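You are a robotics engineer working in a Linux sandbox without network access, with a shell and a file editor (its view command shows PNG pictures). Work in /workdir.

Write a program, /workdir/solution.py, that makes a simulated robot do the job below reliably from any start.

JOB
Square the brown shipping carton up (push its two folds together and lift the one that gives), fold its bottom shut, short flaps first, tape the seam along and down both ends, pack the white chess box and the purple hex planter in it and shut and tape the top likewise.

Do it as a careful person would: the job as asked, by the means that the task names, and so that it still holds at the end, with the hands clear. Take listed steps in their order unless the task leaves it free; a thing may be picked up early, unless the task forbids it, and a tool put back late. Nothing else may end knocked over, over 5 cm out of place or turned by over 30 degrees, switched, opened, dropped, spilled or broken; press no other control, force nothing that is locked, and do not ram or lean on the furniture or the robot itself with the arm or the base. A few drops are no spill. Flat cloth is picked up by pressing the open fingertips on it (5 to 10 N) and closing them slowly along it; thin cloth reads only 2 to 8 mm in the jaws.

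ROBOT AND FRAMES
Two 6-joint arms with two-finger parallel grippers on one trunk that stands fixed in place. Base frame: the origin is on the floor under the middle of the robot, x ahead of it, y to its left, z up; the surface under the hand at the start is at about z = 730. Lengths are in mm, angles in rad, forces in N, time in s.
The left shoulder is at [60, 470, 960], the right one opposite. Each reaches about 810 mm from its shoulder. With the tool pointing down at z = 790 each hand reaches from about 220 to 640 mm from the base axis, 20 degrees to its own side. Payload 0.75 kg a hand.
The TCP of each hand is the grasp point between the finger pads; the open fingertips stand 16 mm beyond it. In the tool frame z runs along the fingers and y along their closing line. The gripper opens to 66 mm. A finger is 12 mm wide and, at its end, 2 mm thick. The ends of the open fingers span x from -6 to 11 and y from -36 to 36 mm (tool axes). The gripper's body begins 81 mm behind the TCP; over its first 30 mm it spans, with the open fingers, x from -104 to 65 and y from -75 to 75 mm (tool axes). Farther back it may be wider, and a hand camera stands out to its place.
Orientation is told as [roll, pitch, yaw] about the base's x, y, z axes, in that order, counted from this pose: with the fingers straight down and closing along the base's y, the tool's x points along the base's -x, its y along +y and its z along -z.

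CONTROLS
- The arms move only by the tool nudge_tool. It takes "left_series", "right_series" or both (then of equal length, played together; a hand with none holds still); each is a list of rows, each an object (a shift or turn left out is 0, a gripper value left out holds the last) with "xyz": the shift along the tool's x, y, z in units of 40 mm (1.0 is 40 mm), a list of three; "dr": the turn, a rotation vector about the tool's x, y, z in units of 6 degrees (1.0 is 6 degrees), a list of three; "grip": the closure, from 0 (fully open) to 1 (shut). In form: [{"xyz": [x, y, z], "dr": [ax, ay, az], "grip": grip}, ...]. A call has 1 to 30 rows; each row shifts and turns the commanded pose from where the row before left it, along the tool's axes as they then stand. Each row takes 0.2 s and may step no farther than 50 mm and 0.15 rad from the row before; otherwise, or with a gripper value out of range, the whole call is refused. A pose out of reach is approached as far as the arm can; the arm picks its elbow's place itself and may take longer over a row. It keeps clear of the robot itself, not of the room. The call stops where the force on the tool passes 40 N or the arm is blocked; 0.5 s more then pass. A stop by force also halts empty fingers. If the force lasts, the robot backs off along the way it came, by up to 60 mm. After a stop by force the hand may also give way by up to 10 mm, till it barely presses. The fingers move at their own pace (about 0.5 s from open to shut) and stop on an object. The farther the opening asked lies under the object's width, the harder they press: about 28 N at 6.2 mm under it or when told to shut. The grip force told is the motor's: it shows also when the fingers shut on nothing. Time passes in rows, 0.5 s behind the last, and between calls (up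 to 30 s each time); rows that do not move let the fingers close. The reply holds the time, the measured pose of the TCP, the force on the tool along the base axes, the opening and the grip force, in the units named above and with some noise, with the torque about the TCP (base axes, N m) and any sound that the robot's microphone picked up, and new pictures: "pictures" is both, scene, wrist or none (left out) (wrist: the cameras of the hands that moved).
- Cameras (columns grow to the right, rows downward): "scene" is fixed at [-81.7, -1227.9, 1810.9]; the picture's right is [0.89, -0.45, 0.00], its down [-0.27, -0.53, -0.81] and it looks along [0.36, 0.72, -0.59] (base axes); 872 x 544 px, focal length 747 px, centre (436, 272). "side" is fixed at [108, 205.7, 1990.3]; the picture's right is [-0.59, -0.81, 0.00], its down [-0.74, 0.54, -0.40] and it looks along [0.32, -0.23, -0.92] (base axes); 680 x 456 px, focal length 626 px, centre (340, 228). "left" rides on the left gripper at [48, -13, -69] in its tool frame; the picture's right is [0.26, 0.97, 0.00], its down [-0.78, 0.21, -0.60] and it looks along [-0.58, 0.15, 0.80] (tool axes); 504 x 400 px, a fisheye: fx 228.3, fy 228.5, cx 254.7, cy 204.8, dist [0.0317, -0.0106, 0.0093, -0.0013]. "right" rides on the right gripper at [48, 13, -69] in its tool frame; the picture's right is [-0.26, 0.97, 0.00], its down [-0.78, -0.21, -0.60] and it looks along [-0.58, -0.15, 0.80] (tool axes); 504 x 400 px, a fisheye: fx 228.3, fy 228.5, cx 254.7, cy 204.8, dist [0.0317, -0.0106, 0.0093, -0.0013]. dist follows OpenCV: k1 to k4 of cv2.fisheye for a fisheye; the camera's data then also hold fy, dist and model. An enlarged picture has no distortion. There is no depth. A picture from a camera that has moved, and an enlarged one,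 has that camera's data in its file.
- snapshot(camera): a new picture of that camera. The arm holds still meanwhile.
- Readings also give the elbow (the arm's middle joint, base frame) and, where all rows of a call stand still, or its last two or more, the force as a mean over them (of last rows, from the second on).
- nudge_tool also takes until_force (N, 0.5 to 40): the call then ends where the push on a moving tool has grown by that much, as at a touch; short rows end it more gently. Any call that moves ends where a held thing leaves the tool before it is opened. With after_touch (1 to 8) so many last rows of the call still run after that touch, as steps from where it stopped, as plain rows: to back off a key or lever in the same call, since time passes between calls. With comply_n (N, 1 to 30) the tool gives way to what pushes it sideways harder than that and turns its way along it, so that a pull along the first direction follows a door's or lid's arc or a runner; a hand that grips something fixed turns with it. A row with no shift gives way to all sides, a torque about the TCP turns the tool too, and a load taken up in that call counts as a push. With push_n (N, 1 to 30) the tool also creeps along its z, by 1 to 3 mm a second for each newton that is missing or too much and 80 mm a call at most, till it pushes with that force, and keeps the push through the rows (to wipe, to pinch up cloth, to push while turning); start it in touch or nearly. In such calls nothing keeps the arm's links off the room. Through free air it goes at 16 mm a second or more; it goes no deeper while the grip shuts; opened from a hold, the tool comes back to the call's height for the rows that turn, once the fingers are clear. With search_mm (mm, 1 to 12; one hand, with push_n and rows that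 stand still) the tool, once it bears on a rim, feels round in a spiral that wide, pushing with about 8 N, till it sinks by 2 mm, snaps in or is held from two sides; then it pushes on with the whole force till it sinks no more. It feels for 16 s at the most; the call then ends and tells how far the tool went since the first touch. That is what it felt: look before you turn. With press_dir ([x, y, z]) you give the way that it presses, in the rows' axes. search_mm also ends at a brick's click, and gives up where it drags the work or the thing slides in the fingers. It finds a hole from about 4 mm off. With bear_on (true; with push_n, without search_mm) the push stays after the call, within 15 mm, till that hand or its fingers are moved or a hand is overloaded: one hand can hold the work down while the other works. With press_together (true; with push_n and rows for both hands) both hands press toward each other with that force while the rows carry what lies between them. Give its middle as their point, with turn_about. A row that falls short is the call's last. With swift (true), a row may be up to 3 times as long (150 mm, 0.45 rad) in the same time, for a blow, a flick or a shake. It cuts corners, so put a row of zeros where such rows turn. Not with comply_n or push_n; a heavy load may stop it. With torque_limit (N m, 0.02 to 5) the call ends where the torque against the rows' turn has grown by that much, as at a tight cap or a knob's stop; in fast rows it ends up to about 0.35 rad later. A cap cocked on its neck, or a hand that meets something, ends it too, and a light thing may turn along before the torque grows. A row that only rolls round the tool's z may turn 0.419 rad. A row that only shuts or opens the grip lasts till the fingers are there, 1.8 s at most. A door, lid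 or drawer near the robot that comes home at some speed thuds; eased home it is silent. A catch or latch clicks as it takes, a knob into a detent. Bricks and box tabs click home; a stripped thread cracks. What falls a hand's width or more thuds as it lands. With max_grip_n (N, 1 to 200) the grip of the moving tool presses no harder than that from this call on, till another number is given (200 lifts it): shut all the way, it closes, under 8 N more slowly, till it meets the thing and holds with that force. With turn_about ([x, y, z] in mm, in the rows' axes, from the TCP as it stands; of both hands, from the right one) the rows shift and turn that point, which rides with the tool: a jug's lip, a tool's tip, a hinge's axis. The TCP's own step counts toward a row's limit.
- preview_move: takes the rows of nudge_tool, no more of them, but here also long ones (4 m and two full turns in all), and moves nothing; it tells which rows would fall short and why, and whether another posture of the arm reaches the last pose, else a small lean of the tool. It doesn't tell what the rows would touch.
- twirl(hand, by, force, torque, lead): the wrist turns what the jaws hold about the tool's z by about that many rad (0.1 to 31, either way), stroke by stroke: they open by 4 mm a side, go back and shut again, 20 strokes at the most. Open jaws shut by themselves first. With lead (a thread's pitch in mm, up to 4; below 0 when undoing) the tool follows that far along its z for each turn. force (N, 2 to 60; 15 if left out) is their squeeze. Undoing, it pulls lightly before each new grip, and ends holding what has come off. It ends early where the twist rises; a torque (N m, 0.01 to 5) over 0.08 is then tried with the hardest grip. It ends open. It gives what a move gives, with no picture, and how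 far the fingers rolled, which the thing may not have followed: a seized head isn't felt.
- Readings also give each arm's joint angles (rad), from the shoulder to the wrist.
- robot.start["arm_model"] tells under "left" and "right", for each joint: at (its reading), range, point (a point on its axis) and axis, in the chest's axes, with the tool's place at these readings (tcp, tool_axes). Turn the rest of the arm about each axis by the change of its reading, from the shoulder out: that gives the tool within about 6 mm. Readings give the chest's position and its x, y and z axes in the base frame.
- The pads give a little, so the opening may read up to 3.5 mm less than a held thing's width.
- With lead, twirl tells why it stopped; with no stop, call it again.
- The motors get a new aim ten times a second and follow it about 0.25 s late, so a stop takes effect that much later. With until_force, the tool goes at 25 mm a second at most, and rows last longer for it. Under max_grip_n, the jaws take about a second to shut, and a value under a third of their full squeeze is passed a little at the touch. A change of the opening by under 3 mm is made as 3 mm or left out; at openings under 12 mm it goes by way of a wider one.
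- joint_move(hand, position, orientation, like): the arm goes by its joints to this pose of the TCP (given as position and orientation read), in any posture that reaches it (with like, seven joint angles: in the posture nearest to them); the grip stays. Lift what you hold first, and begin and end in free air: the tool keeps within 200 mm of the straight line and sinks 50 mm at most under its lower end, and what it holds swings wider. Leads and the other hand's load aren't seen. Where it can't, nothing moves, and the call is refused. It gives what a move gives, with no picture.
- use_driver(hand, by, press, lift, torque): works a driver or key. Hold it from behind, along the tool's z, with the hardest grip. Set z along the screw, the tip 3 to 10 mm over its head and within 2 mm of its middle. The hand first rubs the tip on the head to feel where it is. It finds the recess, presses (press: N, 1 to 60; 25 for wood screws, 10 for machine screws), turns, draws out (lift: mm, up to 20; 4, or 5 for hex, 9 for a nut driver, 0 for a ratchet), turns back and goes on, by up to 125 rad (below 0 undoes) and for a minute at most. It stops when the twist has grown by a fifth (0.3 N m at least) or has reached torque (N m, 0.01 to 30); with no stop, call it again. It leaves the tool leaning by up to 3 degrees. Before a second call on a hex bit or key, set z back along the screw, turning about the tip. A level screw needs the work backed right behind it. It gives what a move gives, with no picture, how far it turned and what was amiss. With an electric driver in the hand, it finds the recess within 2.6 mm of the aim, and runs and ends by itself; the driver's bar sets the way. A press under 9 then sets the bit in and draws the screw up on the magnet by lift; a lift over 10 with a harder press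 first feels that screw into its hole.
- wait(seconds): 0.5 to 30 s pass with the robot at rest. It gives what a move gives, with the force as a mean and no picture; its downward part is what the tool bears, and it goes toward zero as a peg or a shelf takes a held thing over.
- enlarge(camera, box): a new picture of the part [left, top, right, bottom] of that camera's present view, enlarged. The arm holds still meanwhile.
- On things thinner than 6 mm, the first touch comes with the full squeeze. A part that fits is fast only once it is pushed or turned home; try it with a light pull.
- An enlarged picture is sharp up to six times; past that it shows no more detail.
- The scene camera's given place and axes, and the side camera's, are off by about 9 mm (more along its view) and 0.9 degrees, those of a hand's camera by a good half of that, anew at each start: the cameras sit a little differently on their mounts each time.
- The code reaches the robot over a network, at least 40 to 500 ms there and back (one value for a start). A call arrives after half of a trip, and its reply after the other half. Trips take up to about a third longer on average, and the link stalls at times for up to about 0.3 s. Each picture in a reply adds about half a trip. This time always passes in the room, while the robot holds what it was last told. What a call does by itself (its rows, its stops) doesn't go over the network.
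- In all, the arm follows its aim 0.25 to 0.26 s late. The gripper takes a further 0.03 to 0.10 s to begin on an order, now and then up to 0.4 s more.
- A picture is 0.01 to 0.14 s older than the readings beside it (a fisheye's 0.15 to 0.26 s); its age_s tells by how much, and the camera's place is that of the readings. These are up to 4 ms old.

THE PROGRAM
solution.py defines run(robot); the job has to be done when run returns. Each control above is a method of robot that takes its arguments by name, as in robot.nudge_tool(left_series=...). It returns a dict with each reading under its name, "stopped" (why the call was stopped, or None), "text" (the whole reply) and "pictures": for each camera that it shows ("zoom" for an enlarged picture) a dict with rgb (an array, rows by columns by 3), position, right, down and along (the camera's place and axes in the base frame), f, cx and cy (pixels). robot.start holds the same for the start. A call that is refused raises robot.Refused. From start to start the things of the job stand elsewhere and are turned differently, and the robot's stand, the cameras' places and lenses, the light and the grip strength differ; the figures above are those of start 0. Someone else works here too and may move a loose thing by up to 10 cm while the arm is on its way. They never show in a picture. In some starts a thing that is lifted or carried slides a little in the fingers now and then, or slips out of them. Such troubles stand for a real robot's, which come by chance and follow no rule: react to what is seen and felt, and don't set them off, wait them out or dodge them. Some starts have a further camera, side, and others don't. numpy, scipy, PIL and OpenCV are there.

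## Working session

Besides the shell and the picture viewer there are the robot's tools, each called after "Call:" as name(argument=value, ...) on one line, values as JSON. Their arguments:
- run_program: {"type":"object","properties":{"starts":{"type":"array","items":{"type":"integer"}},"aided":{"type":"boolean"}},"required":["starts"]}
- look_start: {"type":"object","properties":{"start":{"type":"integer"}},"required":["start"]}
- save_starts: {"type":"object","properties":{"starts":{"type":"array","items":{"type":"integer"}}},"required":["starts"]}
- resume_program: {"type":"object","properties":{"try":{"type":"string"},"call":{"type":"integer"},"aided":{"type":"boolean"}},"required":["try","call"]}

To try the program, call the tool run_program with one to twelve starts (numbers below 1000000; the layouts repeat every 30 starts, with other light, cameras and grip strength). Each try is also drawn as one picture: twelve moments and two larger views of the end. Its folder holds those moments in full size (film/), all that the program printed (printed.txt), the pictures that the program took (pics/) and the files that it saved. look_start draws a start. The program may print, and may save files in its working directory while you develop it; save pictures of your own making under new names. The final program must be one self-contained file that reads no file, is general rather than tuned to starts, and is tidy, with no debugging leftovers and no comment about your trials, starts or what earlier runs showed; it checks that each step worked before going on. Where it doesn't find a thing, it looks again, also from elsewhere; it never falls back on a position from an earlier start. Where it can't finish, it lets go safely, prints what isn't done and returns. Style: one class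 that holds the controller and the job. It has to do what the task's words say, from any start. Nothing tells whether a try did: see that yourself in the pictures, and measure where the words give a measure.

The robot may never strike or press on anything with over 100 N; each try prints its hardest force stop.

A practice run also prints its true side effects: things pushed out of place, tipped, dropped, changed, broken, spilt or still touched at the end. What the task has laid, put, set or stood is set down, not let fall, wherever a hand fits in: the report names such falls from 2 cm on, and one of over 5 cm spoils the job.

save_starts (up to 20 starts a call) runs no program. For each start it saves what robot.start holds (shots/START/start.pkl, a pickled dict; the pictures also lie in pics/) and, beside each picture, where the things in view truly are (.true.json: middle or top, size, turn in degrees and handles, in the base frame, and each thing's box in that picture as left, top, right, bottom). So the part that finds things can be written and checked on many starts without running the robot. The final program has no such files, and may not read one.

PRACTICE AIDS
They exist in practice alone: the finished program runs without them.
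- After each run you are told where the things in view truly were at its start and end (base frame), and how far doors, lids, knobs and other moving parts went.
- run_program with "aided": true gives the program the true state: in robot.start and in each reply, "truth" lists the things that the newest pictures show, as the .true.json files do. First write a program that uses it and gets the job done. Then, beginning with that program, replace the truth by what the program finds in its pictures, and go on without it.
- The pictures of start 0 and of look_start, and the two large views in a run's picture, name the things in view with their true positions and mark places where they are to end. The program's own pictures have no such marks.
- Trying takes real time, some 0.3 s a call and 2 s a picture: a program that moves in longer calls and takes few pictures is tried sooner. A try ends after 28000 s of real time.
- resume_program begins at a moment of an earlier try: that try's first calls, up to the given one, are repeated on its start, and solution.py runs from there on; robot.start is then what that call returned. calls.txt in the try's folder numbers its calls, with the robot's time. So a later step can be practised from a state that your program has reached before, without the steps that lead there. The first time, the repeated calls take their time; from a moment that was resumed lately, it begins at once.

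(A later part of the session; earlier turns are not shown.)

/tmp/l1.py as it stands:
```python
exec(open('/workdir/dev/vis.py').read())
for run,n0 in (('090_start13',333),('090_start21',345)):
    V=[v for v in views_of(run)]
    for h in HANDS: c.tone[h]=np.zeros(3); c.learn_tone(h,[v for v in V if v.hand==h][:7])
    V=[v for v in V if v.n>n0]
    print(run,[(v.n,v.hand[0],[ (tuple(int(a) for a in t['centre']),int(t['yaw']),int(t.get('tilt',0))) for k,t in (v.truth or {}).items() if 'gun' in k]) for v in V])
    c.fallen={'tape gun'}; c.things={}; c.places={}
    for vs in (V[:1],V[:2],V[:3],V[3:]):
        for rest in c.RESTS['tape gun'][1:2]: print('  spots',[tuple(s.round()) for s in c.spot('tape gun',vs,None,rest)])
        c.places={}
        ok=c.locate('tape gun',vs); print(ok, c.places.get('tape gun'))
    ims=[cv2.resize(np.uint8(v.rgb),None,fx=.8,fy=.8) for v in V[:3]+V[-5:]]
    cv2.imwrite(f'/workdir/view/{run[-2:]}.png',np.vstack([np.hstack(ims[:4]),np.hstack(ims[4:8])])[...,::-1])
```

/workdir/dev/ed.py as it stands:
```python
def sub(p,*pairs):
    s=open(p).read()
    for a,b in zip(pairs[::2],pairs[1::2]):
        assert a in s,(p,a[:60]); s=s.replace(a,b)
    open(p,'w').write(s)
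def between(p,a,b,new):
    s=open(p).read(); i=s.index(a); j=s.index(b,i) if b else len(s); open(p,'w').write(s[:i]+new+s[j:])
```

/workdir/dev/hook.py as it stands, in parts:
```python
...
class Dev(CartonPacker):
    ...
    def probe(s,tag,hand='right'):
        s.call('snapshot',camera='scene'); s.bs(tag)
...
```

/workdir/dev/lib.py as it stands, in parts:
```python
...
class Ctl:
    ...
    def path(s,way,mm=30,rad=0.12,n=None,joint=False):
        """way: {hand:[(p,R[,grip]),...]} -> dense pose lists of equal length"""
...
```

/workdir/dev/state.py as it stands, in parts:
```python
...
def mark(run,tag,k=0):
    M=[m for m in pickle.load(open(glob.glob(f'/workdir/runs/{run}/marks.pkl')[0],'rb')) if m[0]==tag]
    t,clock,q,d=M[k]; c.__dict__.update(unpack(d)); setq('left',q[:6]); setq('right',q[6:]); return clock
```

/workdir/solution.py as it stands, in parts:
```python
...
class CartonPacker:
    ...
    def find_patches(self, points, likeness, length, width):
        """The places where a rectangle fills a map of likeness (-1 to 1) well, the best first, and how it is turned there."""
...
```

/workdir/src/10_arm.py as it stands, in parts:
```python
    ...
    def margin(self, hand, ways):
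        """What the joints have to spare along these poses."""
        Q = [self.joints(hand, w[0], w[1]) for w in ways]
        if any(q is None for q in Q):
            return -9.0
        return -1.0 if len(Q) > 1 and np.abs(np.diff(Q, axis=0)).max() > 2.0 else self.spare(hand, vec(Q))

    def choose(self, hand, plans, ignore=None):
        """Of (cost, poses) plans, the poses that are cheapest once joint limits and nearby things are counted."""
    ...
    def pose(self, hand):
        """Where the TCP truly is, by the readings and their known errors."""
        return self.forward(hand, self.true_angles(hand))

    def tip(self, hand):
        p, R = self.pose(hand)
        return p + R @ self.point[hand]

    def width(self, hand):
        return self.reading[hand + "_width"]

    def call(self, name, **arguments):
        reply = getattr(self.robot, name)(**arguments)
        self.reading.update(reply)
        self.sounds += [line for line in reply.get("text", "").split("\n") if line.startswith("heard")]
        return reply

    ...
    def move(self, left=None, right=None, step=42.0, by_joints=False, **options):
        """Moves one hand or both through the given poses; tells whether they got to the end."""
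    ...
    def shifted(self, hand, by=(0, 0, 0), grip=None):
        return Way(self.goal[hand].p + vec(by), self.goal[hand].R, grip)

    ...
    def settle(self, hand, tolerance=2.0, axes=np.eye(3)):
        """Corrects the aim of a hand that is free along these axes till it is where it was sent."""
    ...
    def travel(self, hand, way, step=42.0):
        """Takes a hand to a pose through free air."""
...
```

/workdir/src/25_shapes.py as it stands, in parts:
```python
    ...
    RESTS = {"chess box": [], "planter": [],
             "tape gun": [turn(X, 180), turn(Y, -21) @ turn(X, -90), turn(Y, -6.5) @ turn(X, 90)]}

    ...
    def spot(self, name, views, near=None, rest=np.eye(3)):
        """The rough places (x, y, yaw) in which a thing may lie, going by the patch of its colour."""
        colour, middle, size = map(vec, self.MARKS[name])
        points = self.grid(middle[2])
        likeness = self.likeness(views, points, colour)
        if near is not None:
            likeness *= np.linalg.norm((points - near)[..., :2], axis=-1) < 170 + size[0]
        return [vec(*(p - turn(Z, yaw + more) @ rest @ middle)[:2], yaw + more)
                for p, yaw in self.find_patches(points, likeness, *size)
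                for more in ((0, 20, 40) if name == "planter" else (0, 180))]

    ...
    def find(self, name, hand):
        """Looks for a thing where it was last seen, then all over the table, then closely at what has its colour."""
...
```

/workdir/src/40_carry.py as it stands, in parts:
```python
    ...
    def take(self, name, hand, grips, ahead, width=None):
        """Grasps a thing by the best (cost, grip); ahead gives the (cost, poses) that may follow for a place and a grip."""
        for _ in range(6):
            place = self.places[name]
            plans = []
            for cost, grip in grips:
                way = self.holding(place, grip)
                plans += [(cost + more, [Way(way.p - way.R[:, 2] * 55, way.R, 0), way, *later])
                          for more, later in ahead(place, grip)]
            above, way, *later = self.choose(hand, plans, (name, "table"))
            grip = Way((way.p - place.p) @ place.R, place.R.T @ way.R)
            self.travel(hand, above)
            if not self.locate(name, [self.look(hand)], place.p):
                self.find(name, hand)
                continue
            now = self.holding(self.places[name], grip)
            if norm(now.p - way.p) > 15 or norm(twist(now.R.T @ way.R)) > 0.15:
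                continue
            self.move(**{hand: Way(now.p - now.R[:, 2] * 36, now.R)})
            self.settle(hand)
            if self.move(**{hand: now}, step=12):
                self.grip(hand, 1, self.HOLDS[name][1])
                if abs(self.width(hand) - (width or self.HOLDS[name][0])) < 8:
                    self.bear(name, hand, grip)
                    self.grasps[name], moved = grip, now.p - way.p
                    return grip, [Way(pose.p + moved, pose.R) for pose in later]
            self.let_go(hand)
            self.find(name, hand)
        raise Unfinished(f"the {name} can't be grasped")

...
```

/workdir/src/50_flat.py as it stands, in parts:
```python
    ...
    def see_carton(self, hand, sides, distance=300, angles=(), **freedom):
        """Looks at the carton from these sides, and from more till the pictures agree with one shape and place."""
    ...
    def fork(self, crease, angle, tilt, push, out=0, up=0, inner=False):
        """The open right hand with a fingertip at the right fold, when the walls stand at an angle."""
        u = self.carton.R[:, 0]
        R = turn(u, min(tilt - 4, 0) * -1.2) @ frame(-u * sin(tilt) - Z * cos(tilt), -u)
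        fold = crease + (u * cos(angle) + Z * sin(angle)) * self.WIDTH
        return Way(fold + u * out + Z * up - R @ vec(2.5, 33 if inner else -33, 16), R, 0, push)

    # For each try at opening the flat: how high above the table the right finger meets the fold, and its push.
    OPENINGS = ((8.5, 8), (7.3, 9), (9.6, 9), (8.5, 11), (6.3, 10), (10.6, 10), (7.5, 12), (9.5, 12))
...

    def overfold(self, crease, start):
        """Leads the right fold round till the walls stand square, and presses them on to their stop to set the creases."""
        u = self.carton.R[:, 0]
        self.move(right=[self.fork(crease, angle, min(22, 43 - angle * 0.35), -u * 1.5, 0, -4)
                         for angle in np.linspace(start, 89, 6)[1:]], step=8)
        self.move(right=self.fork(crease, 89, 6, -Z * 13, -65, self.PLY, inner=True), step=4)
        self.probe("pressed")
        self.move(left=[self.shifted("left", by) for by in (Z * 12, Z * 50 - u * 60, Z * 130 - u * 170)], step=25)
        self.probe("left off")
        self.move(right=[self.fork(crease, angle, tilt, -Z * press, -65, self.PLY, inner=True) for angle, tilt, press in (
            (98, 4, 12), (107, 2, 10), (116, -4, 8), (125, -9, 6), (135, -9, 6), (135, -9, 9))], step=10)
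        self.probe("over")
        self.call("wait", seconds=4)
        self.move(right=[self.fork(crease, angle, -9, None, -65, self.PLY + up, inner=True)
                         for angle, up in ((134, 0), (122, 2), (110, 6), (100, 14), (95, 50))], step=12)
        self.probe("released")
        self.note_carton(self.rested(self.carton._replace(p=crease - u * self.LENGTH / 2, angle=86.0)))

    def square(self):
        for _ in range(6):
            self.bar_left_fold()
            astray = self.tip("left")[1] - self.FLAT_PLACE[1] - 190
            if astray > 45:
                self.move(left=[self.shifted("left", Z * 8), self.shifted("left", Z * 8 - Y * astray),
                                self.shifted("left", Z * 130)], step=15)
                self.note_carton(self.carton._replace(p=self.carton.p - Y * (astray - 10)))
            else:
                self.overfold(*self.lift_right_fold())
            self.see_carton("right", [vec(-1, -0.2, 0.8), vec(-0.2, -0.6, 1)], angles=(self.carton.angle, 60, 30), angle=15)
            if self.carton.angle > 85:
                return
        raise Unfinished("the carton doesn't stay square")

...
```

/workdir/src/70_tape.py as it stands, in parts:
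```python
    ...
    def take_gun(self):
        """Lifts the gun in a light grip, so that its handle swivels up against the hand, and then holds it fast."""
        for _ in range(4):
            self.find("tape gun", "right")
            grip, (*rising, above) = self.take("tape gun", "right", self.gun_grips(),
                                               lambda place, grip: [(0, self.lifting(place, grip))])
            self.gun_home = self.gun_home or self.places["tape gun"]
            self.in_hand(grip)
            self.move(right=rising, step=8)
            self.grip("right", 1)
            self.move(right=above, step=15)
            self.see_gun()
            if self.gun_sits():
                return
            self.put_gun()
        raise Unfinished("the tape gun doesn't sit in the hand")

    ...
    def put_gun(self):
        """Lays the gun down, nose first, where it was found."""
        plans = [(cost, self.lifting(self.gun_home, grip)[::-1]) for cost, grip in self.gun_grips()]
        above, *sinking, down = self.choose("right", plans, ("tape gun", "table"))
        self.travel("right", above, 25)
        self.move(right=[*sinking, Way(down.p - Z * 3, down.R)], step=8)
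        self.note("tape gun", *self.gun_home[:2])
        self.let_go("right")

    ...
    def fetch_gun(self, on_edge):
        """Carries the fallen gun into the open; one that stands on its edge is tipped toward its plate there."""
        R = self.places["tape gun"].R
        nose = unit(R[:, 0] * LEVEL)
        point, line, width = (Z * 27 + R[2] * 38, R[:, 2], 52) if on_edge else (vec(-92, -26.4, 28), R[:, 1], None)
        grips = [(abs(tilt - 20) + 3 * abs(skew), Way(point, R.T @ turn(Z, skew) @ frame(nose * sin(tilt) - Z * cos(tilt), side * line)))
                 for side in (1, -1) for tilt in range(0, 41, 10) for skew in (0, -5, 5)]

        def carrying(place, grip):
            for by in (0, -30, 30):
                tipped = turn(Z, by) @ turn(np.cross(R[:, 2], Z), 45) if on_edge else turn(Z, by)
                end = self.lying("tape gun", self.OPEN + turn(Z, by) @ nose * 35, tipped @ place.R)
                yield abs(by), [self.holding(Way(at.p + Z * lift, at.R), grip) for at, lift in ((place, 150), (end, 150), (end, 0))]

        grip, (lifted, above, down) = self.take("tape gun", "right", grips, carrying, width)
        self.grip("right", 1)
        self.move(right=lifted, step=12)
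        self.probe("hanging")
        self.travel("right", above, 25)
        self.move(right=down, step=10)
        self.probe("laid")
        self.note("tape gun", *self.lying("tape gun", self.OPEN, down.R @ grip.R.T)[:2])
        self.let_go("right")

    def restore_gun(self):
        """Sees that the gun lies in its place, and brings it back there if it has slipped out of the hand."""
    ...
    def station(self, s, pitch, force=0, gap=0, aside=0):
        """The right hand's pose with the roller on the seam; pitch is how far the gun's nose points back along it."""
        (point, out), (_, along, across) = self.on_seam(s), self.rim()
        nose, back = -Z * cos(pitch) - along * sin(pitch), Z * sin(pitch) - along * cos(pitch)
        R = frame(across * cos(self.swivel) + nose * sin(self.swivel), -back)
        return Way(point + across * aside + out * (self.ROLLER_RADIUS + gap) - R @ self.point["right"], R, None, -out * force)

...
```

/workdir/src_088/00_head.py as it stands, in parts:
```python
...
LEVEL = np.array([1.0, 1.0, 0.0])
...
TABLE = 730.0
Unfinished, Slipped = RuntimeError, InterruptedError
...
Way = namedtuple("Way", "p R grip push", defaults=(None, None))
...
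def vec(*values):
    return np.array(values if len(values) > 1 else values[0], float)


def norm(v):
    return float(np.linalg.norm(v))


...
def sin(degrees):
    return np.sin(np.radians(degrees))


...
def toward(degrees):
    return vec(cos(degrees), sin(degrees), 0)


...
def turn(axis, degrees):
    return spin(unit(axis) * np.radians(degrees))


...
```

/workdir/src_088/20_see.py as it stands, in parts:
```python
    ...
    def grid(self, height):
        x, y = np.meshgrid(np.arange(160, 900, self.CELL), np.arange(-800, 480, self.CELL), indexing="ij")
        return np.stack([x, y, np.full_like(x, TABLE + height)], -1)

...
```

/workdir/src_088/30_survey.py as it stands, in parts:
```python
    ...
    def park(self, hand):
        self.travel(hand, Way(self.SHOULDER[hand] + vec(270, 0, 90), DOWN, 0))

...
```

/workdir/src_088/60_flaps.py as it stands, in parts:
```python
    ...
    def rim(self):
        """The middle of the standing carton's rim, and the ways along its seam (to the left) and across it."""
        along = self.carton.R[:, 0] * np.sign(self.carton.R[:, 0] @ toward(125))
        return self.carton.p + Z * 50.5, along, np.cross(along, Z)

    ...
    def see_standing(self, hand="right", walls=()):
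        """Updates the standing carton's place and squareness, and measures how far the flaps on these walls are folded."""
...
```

View /workdir/view/13.png

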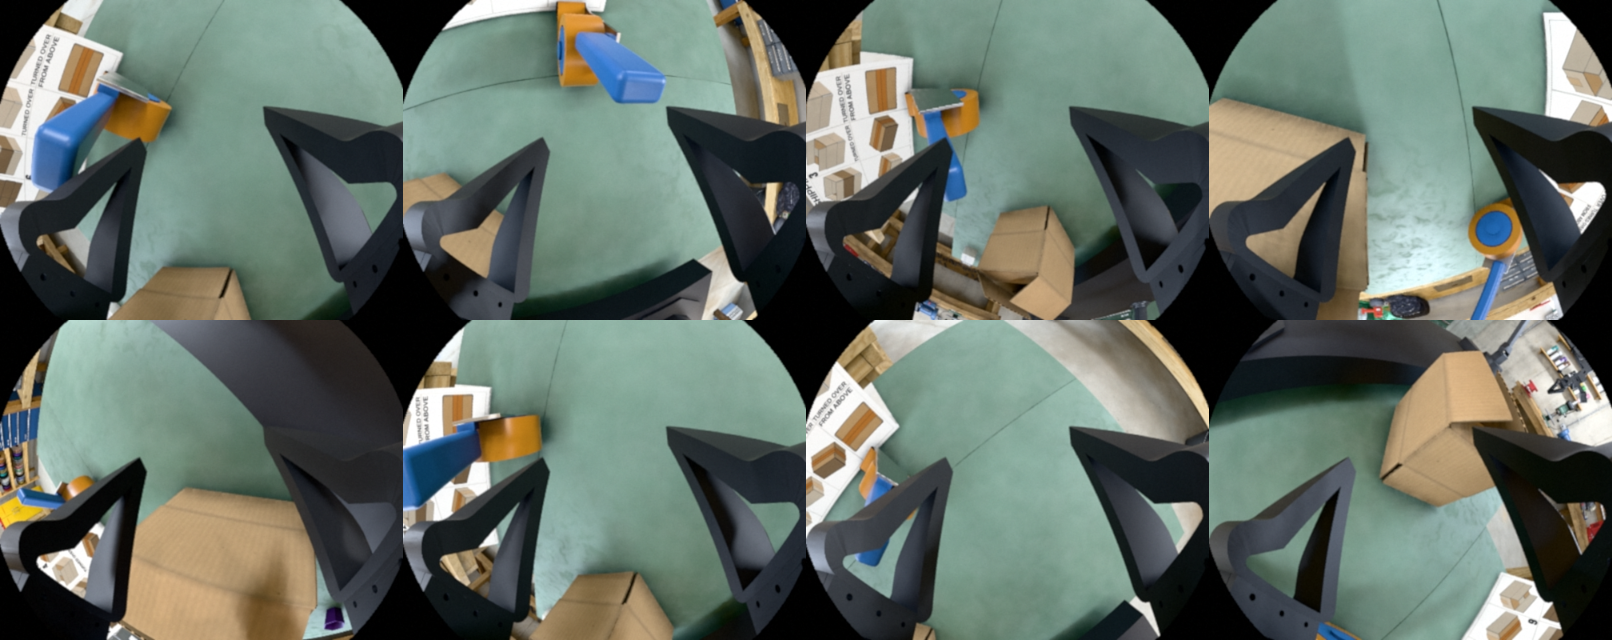

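```bash
cd /workdir; cp -r src src_090; cat dev/ed.py; cat > /tmp/e1.py <<'E'
import sys; sys.path.insert(0,'/workdir/dev')
from ed import *
between('src/50_flat.py','    # For each try at opening the flat','    def overfold','''    # For each try at opening the flat: how far above its hinge the right finger meets the fold, and its push.
    OPENINGS = ((0.5, 8), (-0.3, 9), (1, 9), (0.3, 11), (-1.3, 10), (1.9, 10), (-0.5, 12), (0.8, 12))

    def see_tube(self):
        self.see_carton("right", [vec(-1, -0.2, 0.8), vec(-0.2, -0.6, 1)], angles=(self.carton.angle, 60, 30), angle=15)

    def lift_right_fold(self):
        """Pushes the two folds together and lifts the right one till the walls part; gives the crease below it and their angle."""
        planted, up = self.goal["left"], -4

        def crease():
            middle = self.carton.p * LEVEL + Z * (TABLE + self.PLY)
            return middle + u * ((self.tip("left") - middle) @ u + self.LENGTH + 3)

        def edge():
            p, R = self.pose("right")
            return p + R @ vec(2.5, -33, 16)

        def bracing(force):
            return planted._replace(push=planted.push + u * force * 0.6)

        for height, force in self.OPENINGS * 2:
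            u, start = self.carton.R[:, 0], self.carton.angle if self.carton.angle > 4.5 else 2
            ajar, lifted = start > 25, np.clip(start + 20, 32, 87)
            up, force = (-8, 2) if ajar else (up, force)
            self.travel("right", self.fork(crease(), start, 22, None, 32, 30))
            for _ in range(4):
                self.move(left=planted, right=self.fork(crease(), start, 22, None, 28, up), step=10)
                self.settle("right", 0.8)
                self.move(left=[planted, bracing(force)], step=6,
                          right=[self.fork(crease(), start, 22, push, out, up) for push, out in ((None, 4), (-u * force, -6))])
                miss = 0 if ajar else edge()[2] - crease()[2] - self.WIDTH * sin(start) - height
                self.probe(f"pushed {up:.1f} z{edge()[2]-TABLE:.1f}")
                if abs(miss) < 1.2:
                    break
                up = np.clip(up - np.clip(0.6 * miss, -2, 2), -8, 2)
            if abs(miss) < 3:
                before = norm(edge() - self.tip("left"))
                self.move(right=[self.fork(crease(), start + (lifted - start) * share, 22, -u * force * (1 - share ** 2 / 2), 0, up)
                                 for share in (0.25, 0.5, 0.75, 1)], left=bracing(force / 2), step=5)
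                spans = [norm(X * self.LENGTH + toward(angle) * self.WIDTH) for angle in (start, lifted)]
                shortened = before - norm(edge() - self.tip("left"))
                self.probe(f"lifted {shortened:.1f}")
                if ajar or abs(shortened - spans[0] + spans[1]) < 5:
                    self.move(left=planted)
                    return crease(), lifted
                self.move(right=[self.fork(crease(), angle, 22, None, out) for angle, out in ((16, 7), (4, 4))], step=12)
            self.move(left=planted, right=[self.fork(crease(), start, 22, None, 28, above) for above in (2, 30)], step=12)
            self.see_tube()
        raise Unfinished("the flat carton doesn't open")

''')
sub('src/50_flat.py','''            self.see_carton("right", [vec(-1, -0.2, 0.8), vec(-0.2, -0.6, 1)], angles=(self.carton.angle, 60, 30), angle=15)
            if self.carton.angle > 85''','''            self.see_tube()
            if self.carton.angle > 85''')
sub('src/40_carry.py','self.choose(hand, plans, (name, "table"))','self.choose(hand, plans, (name, "table", "back of the table"))')
sub('src/70_tape.py','("tape gun", "table"))','("tape gun", "table", "back of the table"))')
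sub('src/25_shapes.py','''turn(Y, -21) @ turn(X, -90), turn(Y, -6.5) @ turn(X, 90)]}''','''turn(Y, -21) @ turn(X, -90), turn(Y, 48.5) @ turn(X, -90), turn(Y, -6.5) @ turn(X, 90)]}''')
sub('src/25_shapes.py','''        points = self.grid(middle[2])
''','''        points = self.grid(max(middle[2], (rest @ middle)[2] + middle[2]) if rest[2, 2] < 1 else middle[2])
''')
sub('src/70_tape.py','''        point, line, width = (Z * 27 + R[2] * 38, R[:, 2], 52) if on_edge else (vec(-92, -26.4, 28), R[:, 1], None)
''','''        point, line, width = ((vec(-92, -26.4, 28), R[:, 1], None) if not on_edge else
                              (vec(-168, -26.4, 28), R[:, 2], 28) if R[2, 0] < -0.4 else (Z * 27 + R[2] * 38, R[:, 2], 52))
''')
sub('src/70_tape.py','''            self.find("tape gun", "right")
            place = self.places["tape gun"]
            if norm''','''            try:
                self.find("tape gun", "right")
            except Unfinished:
                continue
            place = self.places["tape gun"]
            if norm''')
E
python3 /tmp/e1.py; tools/build; python3 /tmp/l1.py 2>&1 | sed 's/np.float64//g' | grep -v "^090" | cut -c1-300
```

```text
def sub(p,*pairs):
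    s=open(p).read()
    for a,b in zip(pairs[::2],pairs[1::2]):
        assert a in s,(p,a[:60]); s=s.replace(a,b)
    open(p,'w').write(s)
def between(p,a,b,new):
    s=open(p).read(); i=s.index(a); j=s.index(b,i) if b else len(s); open(p,'w').write(s[:i]+new+s[j:])
1878 solution.py
  spots [((847.0), (-323.0), (35.0)), ((601.0), (-397.0), (215.0))]
False None
  spots [((823.0), (-223.0), (70.0)), ((665.0), (-425.0), (250.0))]
False None
  spots [((801.0), (-187.0), (80.0)), ((679.0), (-413.0), (260.0))]
False None
  spots []
True Way(p=array([ 619.45, -452.05,  782.68]), R=array([[ 0.63, -0.74, -0.24],
       [ 0.17, -0.17,  0.97],
       [-0.76, -0.65,  0.02]]), grip=None, push=None)
  spots []
False None
  spots [((697.0), (-443.0), (80.0)), ((575.0), (-669.0), (260.0))]
False None
  spots []
False None
  spots []
False None
```

```bash
cd /workdir; sed -i "s/for rest in c.RESTS\['tape gun'\]\[1:2\]/for rest in c.RESTS['tape gun'][2:3]/; s/print(ok, c.places.get('tape gun'))/print(ok, c.last and (c.last.p.round(),c.last.R[:,0].round(1),round(c.last.share,2),c.last.count))/" /tmp/l1.py; cat dev/off.py; grep -n "self.last" solution.py | head -3; cat src/*.py | grep -vE '^\s*(self\.(probe|mark|roller|item)\(|log\(|if index < self\.first)' > solution.py;  python3 /tmp/l1.py 2>&1 | sed 's/np.float64//g' | grep -v "^090" | cut -c1-300
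```

```text
"""offline import of the built solution"""
import runpy,pickle,numpy as np,types
G=runpy.run_path('/workdir/solution.py'); globals().update({k:v for k,v in G.items() if k[:2]!='__'})
class R: start=pickle.load(open('/workdir/shots/2/start.pkl','rb'))
c=CartonPacker(R)
  spots [((679.0), (-371.0), (35.0)), ((537.0), (-373.0), (215.0))]
False (array([ 623., -400.,  786.]), array([-0.8, -0.5, -0. ]), (0.29), np.int64(26))
  spots [((686.0), (-269.0), (80.0)), ((586.0), (-371.0), (260.0)), ((602.0), (-383.0), (70.0)), ((486.0), (-465.0), (250.0))]
False (array([ 760., -215.,  789.]), array([0.4, 0.9, 0.1]), (0.21), np.int64(25))
  spots [((686.0), (-269.0), (80.0)), ((586.0), (-371.0), (260.0)), ((601.0), (-392.0), (65.0)), ((479.0), (-464.0), (245.0))]
False (array([ 735., -428.,  730.]), array([-0.3, -1. , -0. ]), (0.13), np.int64(57))
  spots [((623.0), (-383.0), (35.0)), ((481.0), (-385.0), (215.0))]
True (array([ 619., -452.,  783.]), array([ 0.6,  0.2, -0.8]), (0.8), np.int64(202))
  spots []
False None
  spots []
False (array([ 608., -425.,  788.]), array([0.2, 1. , 0.1]), (0.16), np.int64(30))
  spots [((446.0), (-547.0), (5.0)), ((322.0), (-477.0), (185.0))]
False (array([ 457., -547.,  784.]), array([ 0.7, -0. , -0.7]), (0.02), np.int64(6))
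  spots [((607.0), (-425.0), (30.0)), ((465.0), (-415.0), (210.0))]
False (array([ 620., -433.,  786.]), array([ 0.6,  0.2, -0.8]), (0.18), np.int64(27))
```

View /workdir/view/21.png

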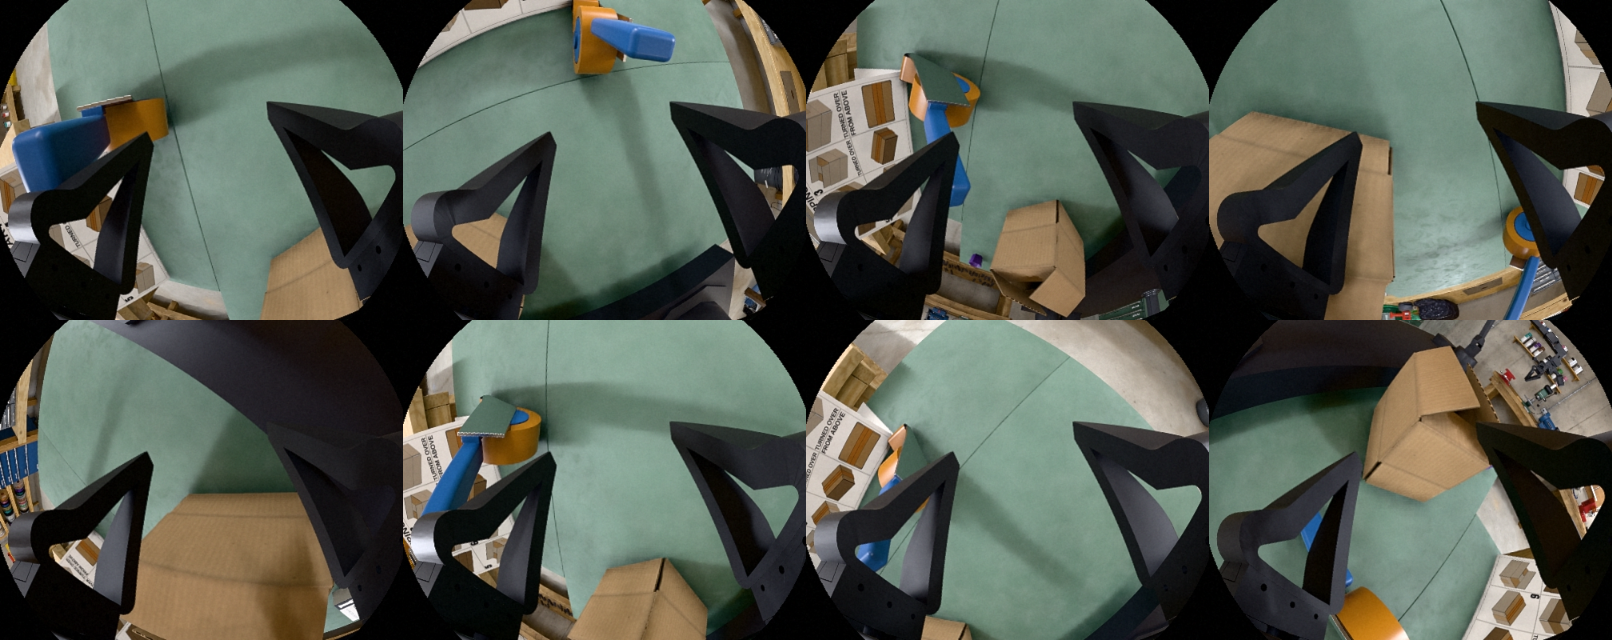

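```bash
cd /workdir; cat > /tmp/e2.py <<'E'
import sys; sys.path.insert(0,'/workdir/dev')
from ed import *
sub('src/25_shapes.py','''        return [vec(*(p - turn(Z, yaw + more) @ rest @ middle)[:2], yaw + more)
                for p, yaw in self.find_patches(points, likeness, *size)
                for more in ((0, 20, 40) if name == "planter" else (0, 180))]''','''        turns = (0, 20, 40) if name == "planter" else range(0, 360, 20 if rest[2, 0] < -0.4 else 180)
        return [vec(*(p - turn(Z, yaw + more) @ rest @ middle)[:2], yaw + more)
                for p, yaw in self.find_patches(points, likeness, *size) for more in turns]''')
E
python3 /tmp/e2.py; cat > tools/offline <<'E'
#!/bin/bash
cd /workdir; cat src/*.py | grep -vE '^\s*(self\.(probe|mark|roller|item)\(|log\(|if index < self\.first)' > solution.py
E
chmod +x tools/offline; tools/offline; time python3 /tmp/l1.py 2>&1 | sed 's/np.float64//g' | grep -v "^090\|spots" | cut -c1-300
```

```text
False (array([ 623., -400.,  786.]), array([-0.8, -0.5, -0. ]), (0.29), np.int64(26))
False (array([ 611., -445.,  782.]), array([ 0.7,  0.1, -0.7]), (0.24), np.int64(58))
False (array([ 619., -447.,  781.]), array([ 0.7,  0.1, -0.7]), (0.29), np.int64(101))
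True (array([ 619., -452.,  783.]), array([ 0.6,  0.2, -0.8]), (0.8), np.int64(202))
False None
False (array([ 608., -425.,  788.]), array([0.2, 1. , 0.1]), (0.16), np.int64(30))
False (array([ 457., -547.,  784.]), array([ 0.7, -0. , -0.7]), (0.02), np.int64(6))
True (array([ 620., -478.,  785.]), array([ 0.6, -0.2, -0.8]), (0.83), np.int64(125))
real	0m17.809s
user	0m17.644s
sys	0m0.238s
```

```bash
cd /workdir
cat > tests/drop.py <<'E'

def gunst(c,tag):
    t=c.truth['blue tape gun']; log(f"[{c.n} t={c.reading['clock']:.0f}] ## {tag} gun{I(A(t['centre']))} yaw{t['yaw']:.0f} tilt{t.get('tilt',0):.0f}")
def gprobe(c,tag,hand='right'): c.call('snapshot',camera='scene'); gunst(c,tag+f" w{c.width('right'):.0f}")
turn0=turn; FLIP=[0]
def turn(axis,deg): return turn0(axis,-deg if FLIP[0] and deg==45 and abs(axis[2])<.01 else deg)
def test(c):
    for step in (c.take_stock,c.lay_out,c.square,c.stand_up,c.fold_flaps): step()
    c.mark('folded'); c.park('left')
    Dev.probe=gprobe; gunst(c,'first')
    for k in range(4):
        FLIP[0]=0
        with suppress(Slipped):
            c.take_gun()
            w=c.station(-125,-45,0,50); _,along,across=c.rim(); lean=(35,10,25,35)[k]
            w=Way(w.p+Z*10-across*(120,150,180,200)[k],turn(along,lean)@w.R)
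            if k==3: w=Way(vec(520,-450,960),turn(Y,30)@turn(X,-100)@c.gun.R)
            if c.margin('right',[w])<.05: w=Way(vec(480,-420,1000),turn(Z,45)@turn(Y,88)@c.gun.R)
            c.travel('right',w,25)
            c.move(right=c.goal['right']._replace(grip=0)); c.move(right=c.shifted('right',-w.R[:,2]*50)); c.move(right=c.goal['right']._replace(grip=1))
        c.probe('dropped'); c.mark('drop'); FLIP[0]=k<3
        c.restore_gun(); c.probe('restored')
        c.see_standing()
E
tools/build tests/drop.py
```

```text
2050 solution.py
```

Call:
run_program(starts=[15,7,13,21], aided=true)

```text
start 15: the program ran to its end; ended at 473 s after 255 calls; force stops 0; side effects: none; picture: runs/091_start15/film.png
truly, at the start (base frame, mm): white chess box middle [287.0, 148.0, 749.0], turned 63.0 degrees; brown shipping carton inside top [403.0, -73.0, 803.0], turned -94.0 degrees; purple hex planter middle [470.0, 86.0, 751.0], turned 25.0 degrees; brown shipping carton back bottom flap middle [353.0, -210.0, 741.0], turned to 0.0 degrees (shut 90.0, open 0.0); brown shipping carton back wall middle [439.0, -216.0, 741.0], turned to 178.0 degrees (shut 90.0, open 0.0); brown shipping carton front bottom flap middle [362.0, -70.0, 732.0], turned to 0.0 degrees (shut 90.0, open 0.0); brown shipping carton back top flap middle [525.0, -221.0, 741.0], turned to 0.0 degrees (shut 90.0, open 0.0); brown shipping carton left bottom flap middle [368.0, -36.0, 738.0], turned to 0.0 degrees (shut 90.0, open 0.0); brown shipping carton left wall middle [450.0, -41.0, 738.0], turned to 2.0 degrees (shut 90.0, open 0.0); brown shipping carton front top flap middle [534.0, -82.0, 732.0], turned to 0.0 degrees (shut 90.0, open 0.0); brown shipping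 carton left top flap middle [532.0, -46.0, 738.0], turned to 0.0 degrees (shut 90.0, open 0.0)
truly, at the end (base frame, mm): brown shipping carton middle [311.0, -179.0, 851.0], turned -43.0 degrees; white chess box middle [297.0, 196.0, 749.0], turned 90.0 degrees; brown shipping carton inside top [360.0, -127.0, 896.0], turned -43.0 degrees; purple hex planter middle [521.0, 198.0, 751.0], turned 28.0 degrees; blue tape gun middle [647.0, -561.0, 757.0], turned -161.0 degrees; brown shipping carton right wall middle [441.0, -202.0, 851.0], turned to 87.2 degrees (shut 90.0, open 0.0); brown shipping carton right top flap middle [441.0, -202.0, 769.0], turned to 0.1 degrees (shut 90.0, open 0.0); brown shipping carton right bottom flap middle [416.0, -176.0, 897.0], turned to 92.1 degrees (shut 90.0, open 0.0); brown shipping carton front bottom flap middle [328.0, -161.0, 928.0], turned to 43.4 degrees (shut 90.0, open 0.0); brown shipping carton front top flap middle [312.0, -178.0, 765.0], turned to 1.6 degrees (shut 90.0, open 0.0); brown shipping carton back bottom flap middle [398.0, -96.0, 929.0], turned to 41.6 degrees (shut 90.0, open 0.0); brown shipping carton back wall middle [414.0, -79.0, 851.0], turned to 92.8 degrees (shut 90.0, open 0.0); brown shipping carton back top flap middle [414.0, -78.0, 765.0], turned to -1.2 degrees (shut 90.0, open 0.0); brown shipping carton left bottom flap middle [309.0, -81.0, 897.0], turned to 91.7 degrees (shut 90.0, open 0.0)
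truly, parts that move: brown shipping carton back bottom flap turns from 90 (shut) to 0 (open) degrees: 0 at the start, -1.7 to 83 on the way, 41.6 at the end; brown shipping carton back wall turns from 90 (shut) to 0 (open) degrees: 178 at the start, 45 to 178 on the way, 92.8 at the end; brown shipping carton front bottom flap turns from 90 (shut) to 0 (open) degrees: 0 at the start, 0 to 86.8 on the way, 43.4 at the end; brown shipping carton back top flap turns from 90 (shut) to 0 (open) degrees: 0 at the start, -2.9 to 6.5 on the way, -1.2 at the end; brown shipping carton left bottom flap turns from 90 (shut) to 0 (open) degrees: 0 at the start, 0 to 172 on the way, 91.7 at the end; brown shipping carton left wall turns from 90 (shut) to 0 (open) degrees: 2 at the start, 2 to 135 on the way, 87.2 at the end; brown shipping carton front top flap turns from 90 (shut) to 0 (open) degrees: 0 at the start, -5.7 to 7.1 on the way, 1.6 at the end; brown shipping carton left top flap turns from 90 (shut) to 0 (open) degrees: 0 at the start, 0 to 0 on the way, 0 at the end

start 7: the program ran to its end; ended at 497 s after 231 calls; force stops 0; side effects: none; picture: runs/091_start7/film.png
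truly, at the start (base frame, mm): brown shipping carton middle [487.0, -220.0, 732.0], turned -91.0 degrees; white chess box middle [558.0, 61.0, 749.0], turned 53.0 degrees; brown shipping carton inside top [443.0, -219.0, 803.0], turned -91.0 degrees; purple hex planter middle [562.0, 281.0, 751.0], turned 47.0 degrees; brown shipping carton back bottom flap middle [399.0, -358.0, 741.0], turned to 0.0 degrees (shut 90.0, open 0.0); brown shipping carton back wall middle [485.0, -360.0, 741.0], turned to 178.0 degrees (shut 90.0, open 0.0); brown shipping carton right bottom flap middle [402.0, -393.0, 734.0], turned to -0.0 degrees (shut 90.0, open 0.0); brown shipping carton right wall middle [484.0, -395.0, 734.0], turned to 2.0 degrees (shut 90.0, open 0.0); brown shipping carton front bottom flap middle [401.0, -218.0, 732.0], turned to 0.0 degrees (shut 90.0, open 0.0); brown shipping carton left bottom flap middle [406.0, -183.0, 738.0], turned to 0.0 degrees (shut 90.0, open 0.0); brown shipping carton left wall middle [488.0, -185.0, 738.0], turned to 2.0 degrees (shut 90.0, open 0.0); brown shipping carton back top flap middle [571.0, -361.0, 741.0], turned to 0.0 degrees (shut 90.0, open 0.0); brown shipping carton right top flap middle [567.0, -396.0, 734.0], turned to -0.0 degrees (shut 90.0, open 0.0); brown shipping carton front top flap middle [574.0, -221.0, 732.0], turned to 0.0 degrees (shut 90.0, open 0.0); brown shipping carton left top flap middle [570.0, -186.0, 738.0], turned to 0.0 degrees (shut 90.0, open 0.0)
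truly, at the end (base frame, mm): brown shipping carton middle [298.0, -171.0, 851.0], turned -38.0 degrees; white chess box middle [284.0, 194.0, 749.0], turned 91.0 degrees; brown shipping carton inside top [342.0, -115.0, 896.0], turned -38.0 degrees; purple hex planter middle [509.0, 194.0, 751.0], turned 49.0 degrees; blue tape gun middle [639.0, -477.0, 779.0], turned 173.0 degrees; brown shipping carton right wall middle [429.0, -183.0, 851.0], turned to 87.2 degrees (shut 90.0, open 0.0); brown shipping carton right bottom flap middle [402.0, -160.0, 895.0], turned to 95.7 degrees (shut 90.0, open 0.0); brown shipping carton right top flap middle [428.0, -183.0, 769.0], turned to -0.0 degrees (shut 90.0, open 0.0); brown shipping carton front bottom flap middle [314.0, -151.0, 927.0], turned to 46.3 degrees (shut 90.0, open 0.0); brown shipping carton back bottom flap middle [375.0, -83.0, 926.0], turned to 47.0 degrees (shut 90.0, open 0.0); brown shipping carton back wall middle [392.0, -63.0, 851.0], turned to 92.8 degrees (shut 90.0, open 0.0); brown shipping carton front top flap middle [298.0, -171.0, 765.0], turned to 1.7 degrees (shut 90.0, open 0.0); brown shipping carton left bottom flap middle [288.0, -74.0, 896.0], turned to 93.9 degrees (shut 90.0, open 0.0); carton leaflet middle [863.0, -197.0, 863.0], turned -90.0 degrees; brown shipping carton back top flap middle [392.0, -62.0, 765.0], turned to -1.0 degrees (shut 90.0, open 0.0)
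truly, parts that move: brown shipping carton back bottom flap turns from 90 (shut) to 0 (open) degrees: 0 at the start, -2.2 to 90.5 on the way, 47 at the end; brown shipping carton back wall turns from 90 (shut) to 0 (open) degrees: 178 at the start, 45 to 178 on the way, 92.8 at the end; brown shipping carton right bottom flap turns from 90 (shut) to 0 (open) degrees: -0 at the start, -0 to 172 on the way, 95.7 at the end; brown shipping carton right wall turns from 90 (shut) to 0 (open) degrees: 2 at the start, 2 to 135 on the way, 87.2 at the end; brown shipping carton front bottom flap turns from 90 (shut) to 0 (open) degrees: 0 at the start, 0 to 89.8 on the way, 46.3 at the end; brown shipping carton left bottom flap turns from 90 (shut) to 0 (open) degrees: 0 at the start, 0 to 172 on the way, 93.9 at the end; brown shipping carton left wall turns from 90 (shut) to 0 (open) degrees: 2 at the start, 2 to 135 on the way, 87.2 at the end; brown shipping carton back top flap turns from 90 (shut) to 0 (open) degrees: 0 at the start, -2.6 to 7.3 on the way, -1 at the end

start 13: the program ran to its end; ended at 679 s after 349 calls; force stops 1, the hardest at 55 N; side effects: none; picture: runs/091_start13/film.png
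truly, at the start (base frame, mm): white chess box middle [526.0, 90.0, 749.0], turned -89.0 degrees; brown shipping carton inside top [421.0, -133.0, 803.0], turned -98.0 degrees; purple hex planter middle [325.0, 138.0, 751.0], turned -140.0 degrees; brown shipping carton back wall middle [445.0, -278.0, 741.0], turned to 178.0 degrees (shut 90.0, open 0.0); brown shipping carton back top flap middle [531.0, -290.0, 741.0], turned to 0.0 degrees (shut 90.0, open 0.0); brown shipping carton back bottom flap middle [360.0, -265.0, 741.0], turned to 0.0 degrees (shut 90.0, open 0.0); brown shipping carton front top flap middle [551.0, -152.0, 732.0], turned to 0.0 degrees (shut 90.0, open 0.0); brown shipping carton front bottom flap middle [380.0, -127.0, 732.0], turned to 0.0 degrees (shut 90.0, open 0.0); brown shipping carton left wall middle [470.0, -105.0, 738.0], turned to 2.0 degrees (shut 90.0, open 0.0); brown shipping carton left top flap middle [552.0, -116.0, 738.0], turned to 0.0 degrees (shut 90.0, open 0.0); brown shipping carton left bottom flap middle [389.0, -93.0, 738.0], turned to 0.0 degrees (shut 90.0, open 0.0); blue tape gun middle [573.0, -593.0, 759.0], turned -3.0 degrees; carton leaflet middle [814.0, -264.0, 863.0], turned -92.0 degrees
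truly, at the end (base frame, mm): brown shipping carton middle [299.0, -167.0, 851.0], turned -40.0 degrees; white chess box middle [508.0, 202.0, 749.0], turned -89.0 degrees; brown shipping carton inside top [345.0, -112.0, 896.0], turned -40.0 degrees; purple hex planter middle [287.0, 203.0, 751.0], turned -139.0 degrees; blue tape gun middle [452.0, -617.0, 757.0], turned 146.0 degrees
truly, parts that move: brown shipping carton back wall turns from 90 (shut) to 0 (open) degrees: 178 at the start, 45 to 178 on the way, 92.8 at the end; brown shipping carton back top flap turns from 90 (shut) to 0 (open) degrees: 0 at the start, -3.1 to 5 on the way, -1 at the end; brown shipping carton back bottom flap turns from 90 (shut) to 0 (open) degrees: 0 at the start, -2.2 to 90.4 on the way, 46.4 at the end; brown shipping carton front top flap turns from 90 (shut) to 0 (open) degrees: 0 at the start, -4.4 to 3.6 on the way, 1.7 at the end; brown shipping carton front bottom flap turns from 90 (shut) to 0 (open) degrees: 0 at the start, 0 to 83.9 on the way, 42.4 at the end; brown shipping carton left wall turns from 90 (shut) to 0 (open) degrees: 2 at the start, 2 to 135 on the way, 87.2 at the end; brown shipping carton left top flap turns from 90 (shut) to 0 (open) degrees: 0 at the start, 0 to 0 on the way, 0 at the end; brown shipping carton left bottom flap turns from 90 (shut) to 0 (open) degrees: 0 at the start, 0 to 167.8 on the way, 91.6 at the end

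start 21: the program ran to its end; ended at 1107 s after 609 calls; force stops 1, the hardest at 56 N; side effects: none; picture: runs/091_start21/film.png
truly, at the start (base frame, mm): brown shipping carton middle [532.0, -199.0, 732.0], turned -101.0 degrees; white chess box middle [386.0, 187.0, 749.0], turned 149.0 degrees; brown shipping carton inside top [488.0, -190.0, 803.0], turned -101.0 degrees; purple hex planter middle [482.0, -18.0, 751.0], turned -35.0 degrees; brown shipping carton back bottom flap middle [420.0, -319.0, 741.0], turned to 0.0 degrees (shut 90.0, open 0.0); brown shipping carton back wall middle [504.0, -336.0, 741.0], turned to 178.0 degrees (shut 90.0, open 0.0); brown shipping carton front bottom flap middle [447.0, -182.0, 732.0], turned to 0.0 degrees (shut 90.0, open 0.0); brown shipping carton back top flap middle [589.0, -354.0, 741.0], turned to 0.0 degrees (shut 90.0, open 0.0); brown shipping carton left bottom flap middle [458.0, -149.0, 738.0], turned to 0.0 degrees (shut 90.0, open 0.0); brown shipping carton left wall middle [539.0, -165.0, 738.0], turned to 2.0 degrees (shut 90.0, open 0.0); brown shipping carton front top flap middle [617.0, -216.0, 732.0], turned to 0.0 degrees (shut 90.0, open 0.0); brown shipping carton left top flap middle [620.0, -181.0, 738.0], turned to 0.0 degrees (shut 90.0, open 0.0); blue tape gun middle [597.0, -594.0, 759.0], turned -23.0 degrees; carton leaflet middle [824.0, -250.0, 863.0], turned -90.0 degrees
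truly, at the end (base frame, mm): brown shipping carton middle [308.0, -171.0, 851.0], turned -40.0 degrees; white chess box middle [296.0, 196.0, 749.0], turned 89.0 degrees; brown shipping carton inside top [354.0, -116.0, 896.0], turned -40.0 degrees; purple hex planter middle [507.0, 196.0, 751.0], turned -36.0 degrees; blue tape gun middle [489.0, -431.0, 779.0], turned 158.0 degrees; brown shipping carton right wall middle [439.0, -186.0, 851.0], turned to 87.2 degrees (shut 90.0, open 0.0); brown shipping carton right top flap middle [439.0, -186.0, 769.0], turned to -0.0 degrees (shut 90.0, open 0.0); brown shipping carton right bottom flap middle [413.0, -162.0, 896.0], turned to 93.9 degrees (shut 90.0, open 0.0); brown shipping carton front bottom flap middle [324.0, -153.0, 929.0], turned to 41.7 degrees (shut 90.0, open 0.0); brown shipping carton front top flap middle [309.0, -170.0, 765.0], turned to 1.7 degrees (shut 90.0, open 0.0); brown shipping carton back bottom flap middle [390.0, -84.0, 928.0], turned to 43.5 degrees (shut 90.0, open 0.0); brown shipping carton back wall middle [405.0, -65.0, 851.0], turned to 92.8 degrees (shut 90.0, open 0.0); brown shipping carton back top flap middle [406.0, -64.0, 765.0], turned to -1.0 degrees (shut 90.0, open 0.0); brown shipping carton left bottom flap middle [301.0, -73.0, 897.0], turned to 91.7 degrees (shut 90.0, open 0.0); carton leaflet middle [825.0, -250.0, 863.0], turned -90.0 degrees; brown shipping carton left wall middle [275.0, -49.0, 851.0], turned to 87.2 degrees (shut 90.0, open 0.0)
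truly, parts that move: brown shipping carton back bottom flap turns from 90 (shut) to 0 (open) degrees: 0 at the start, -2.2 to 88.4 on the way, 43.5 at the end; brown shipping carton back wall turns from 90 (shut) to 0 (open) degrees: 178 at the start, 45 to 178 on the way, 92.8 at the end; brown shipping carton front bottom flap turns from 90 (shut) to 0 (open) degrees: 0 at the start, 0 to 85.4 on the way, 41.7 at the end; brown shipping carton back top flap turns from 90 (shut) to 0 (open) degrees: 0 at the start, -2.4 to 6.3 on the way, -1 at the end; brown shipping carton left bottom flap turns from 90 (shut) to 0 (open) degrees: 0 at the start, 0 to 172 on the way, 91.7 at the end; brown shipping carton left wall turns from 90 (shut) to 0 (open) degrees: 2 at the start, 2 to 135 on the way, 87.2 at the end; brown shipping carton front top flap turns from 90 (shut) to 0 (open) degrees: 0 at the start, -4.6 to 3.8 on the way, 1.7 at the end; brown shipping carton left top flap turns from 90 (shut) to 0 (open) degrees: 0 at the start, 0 to 0 on the way, 0 at the end
```

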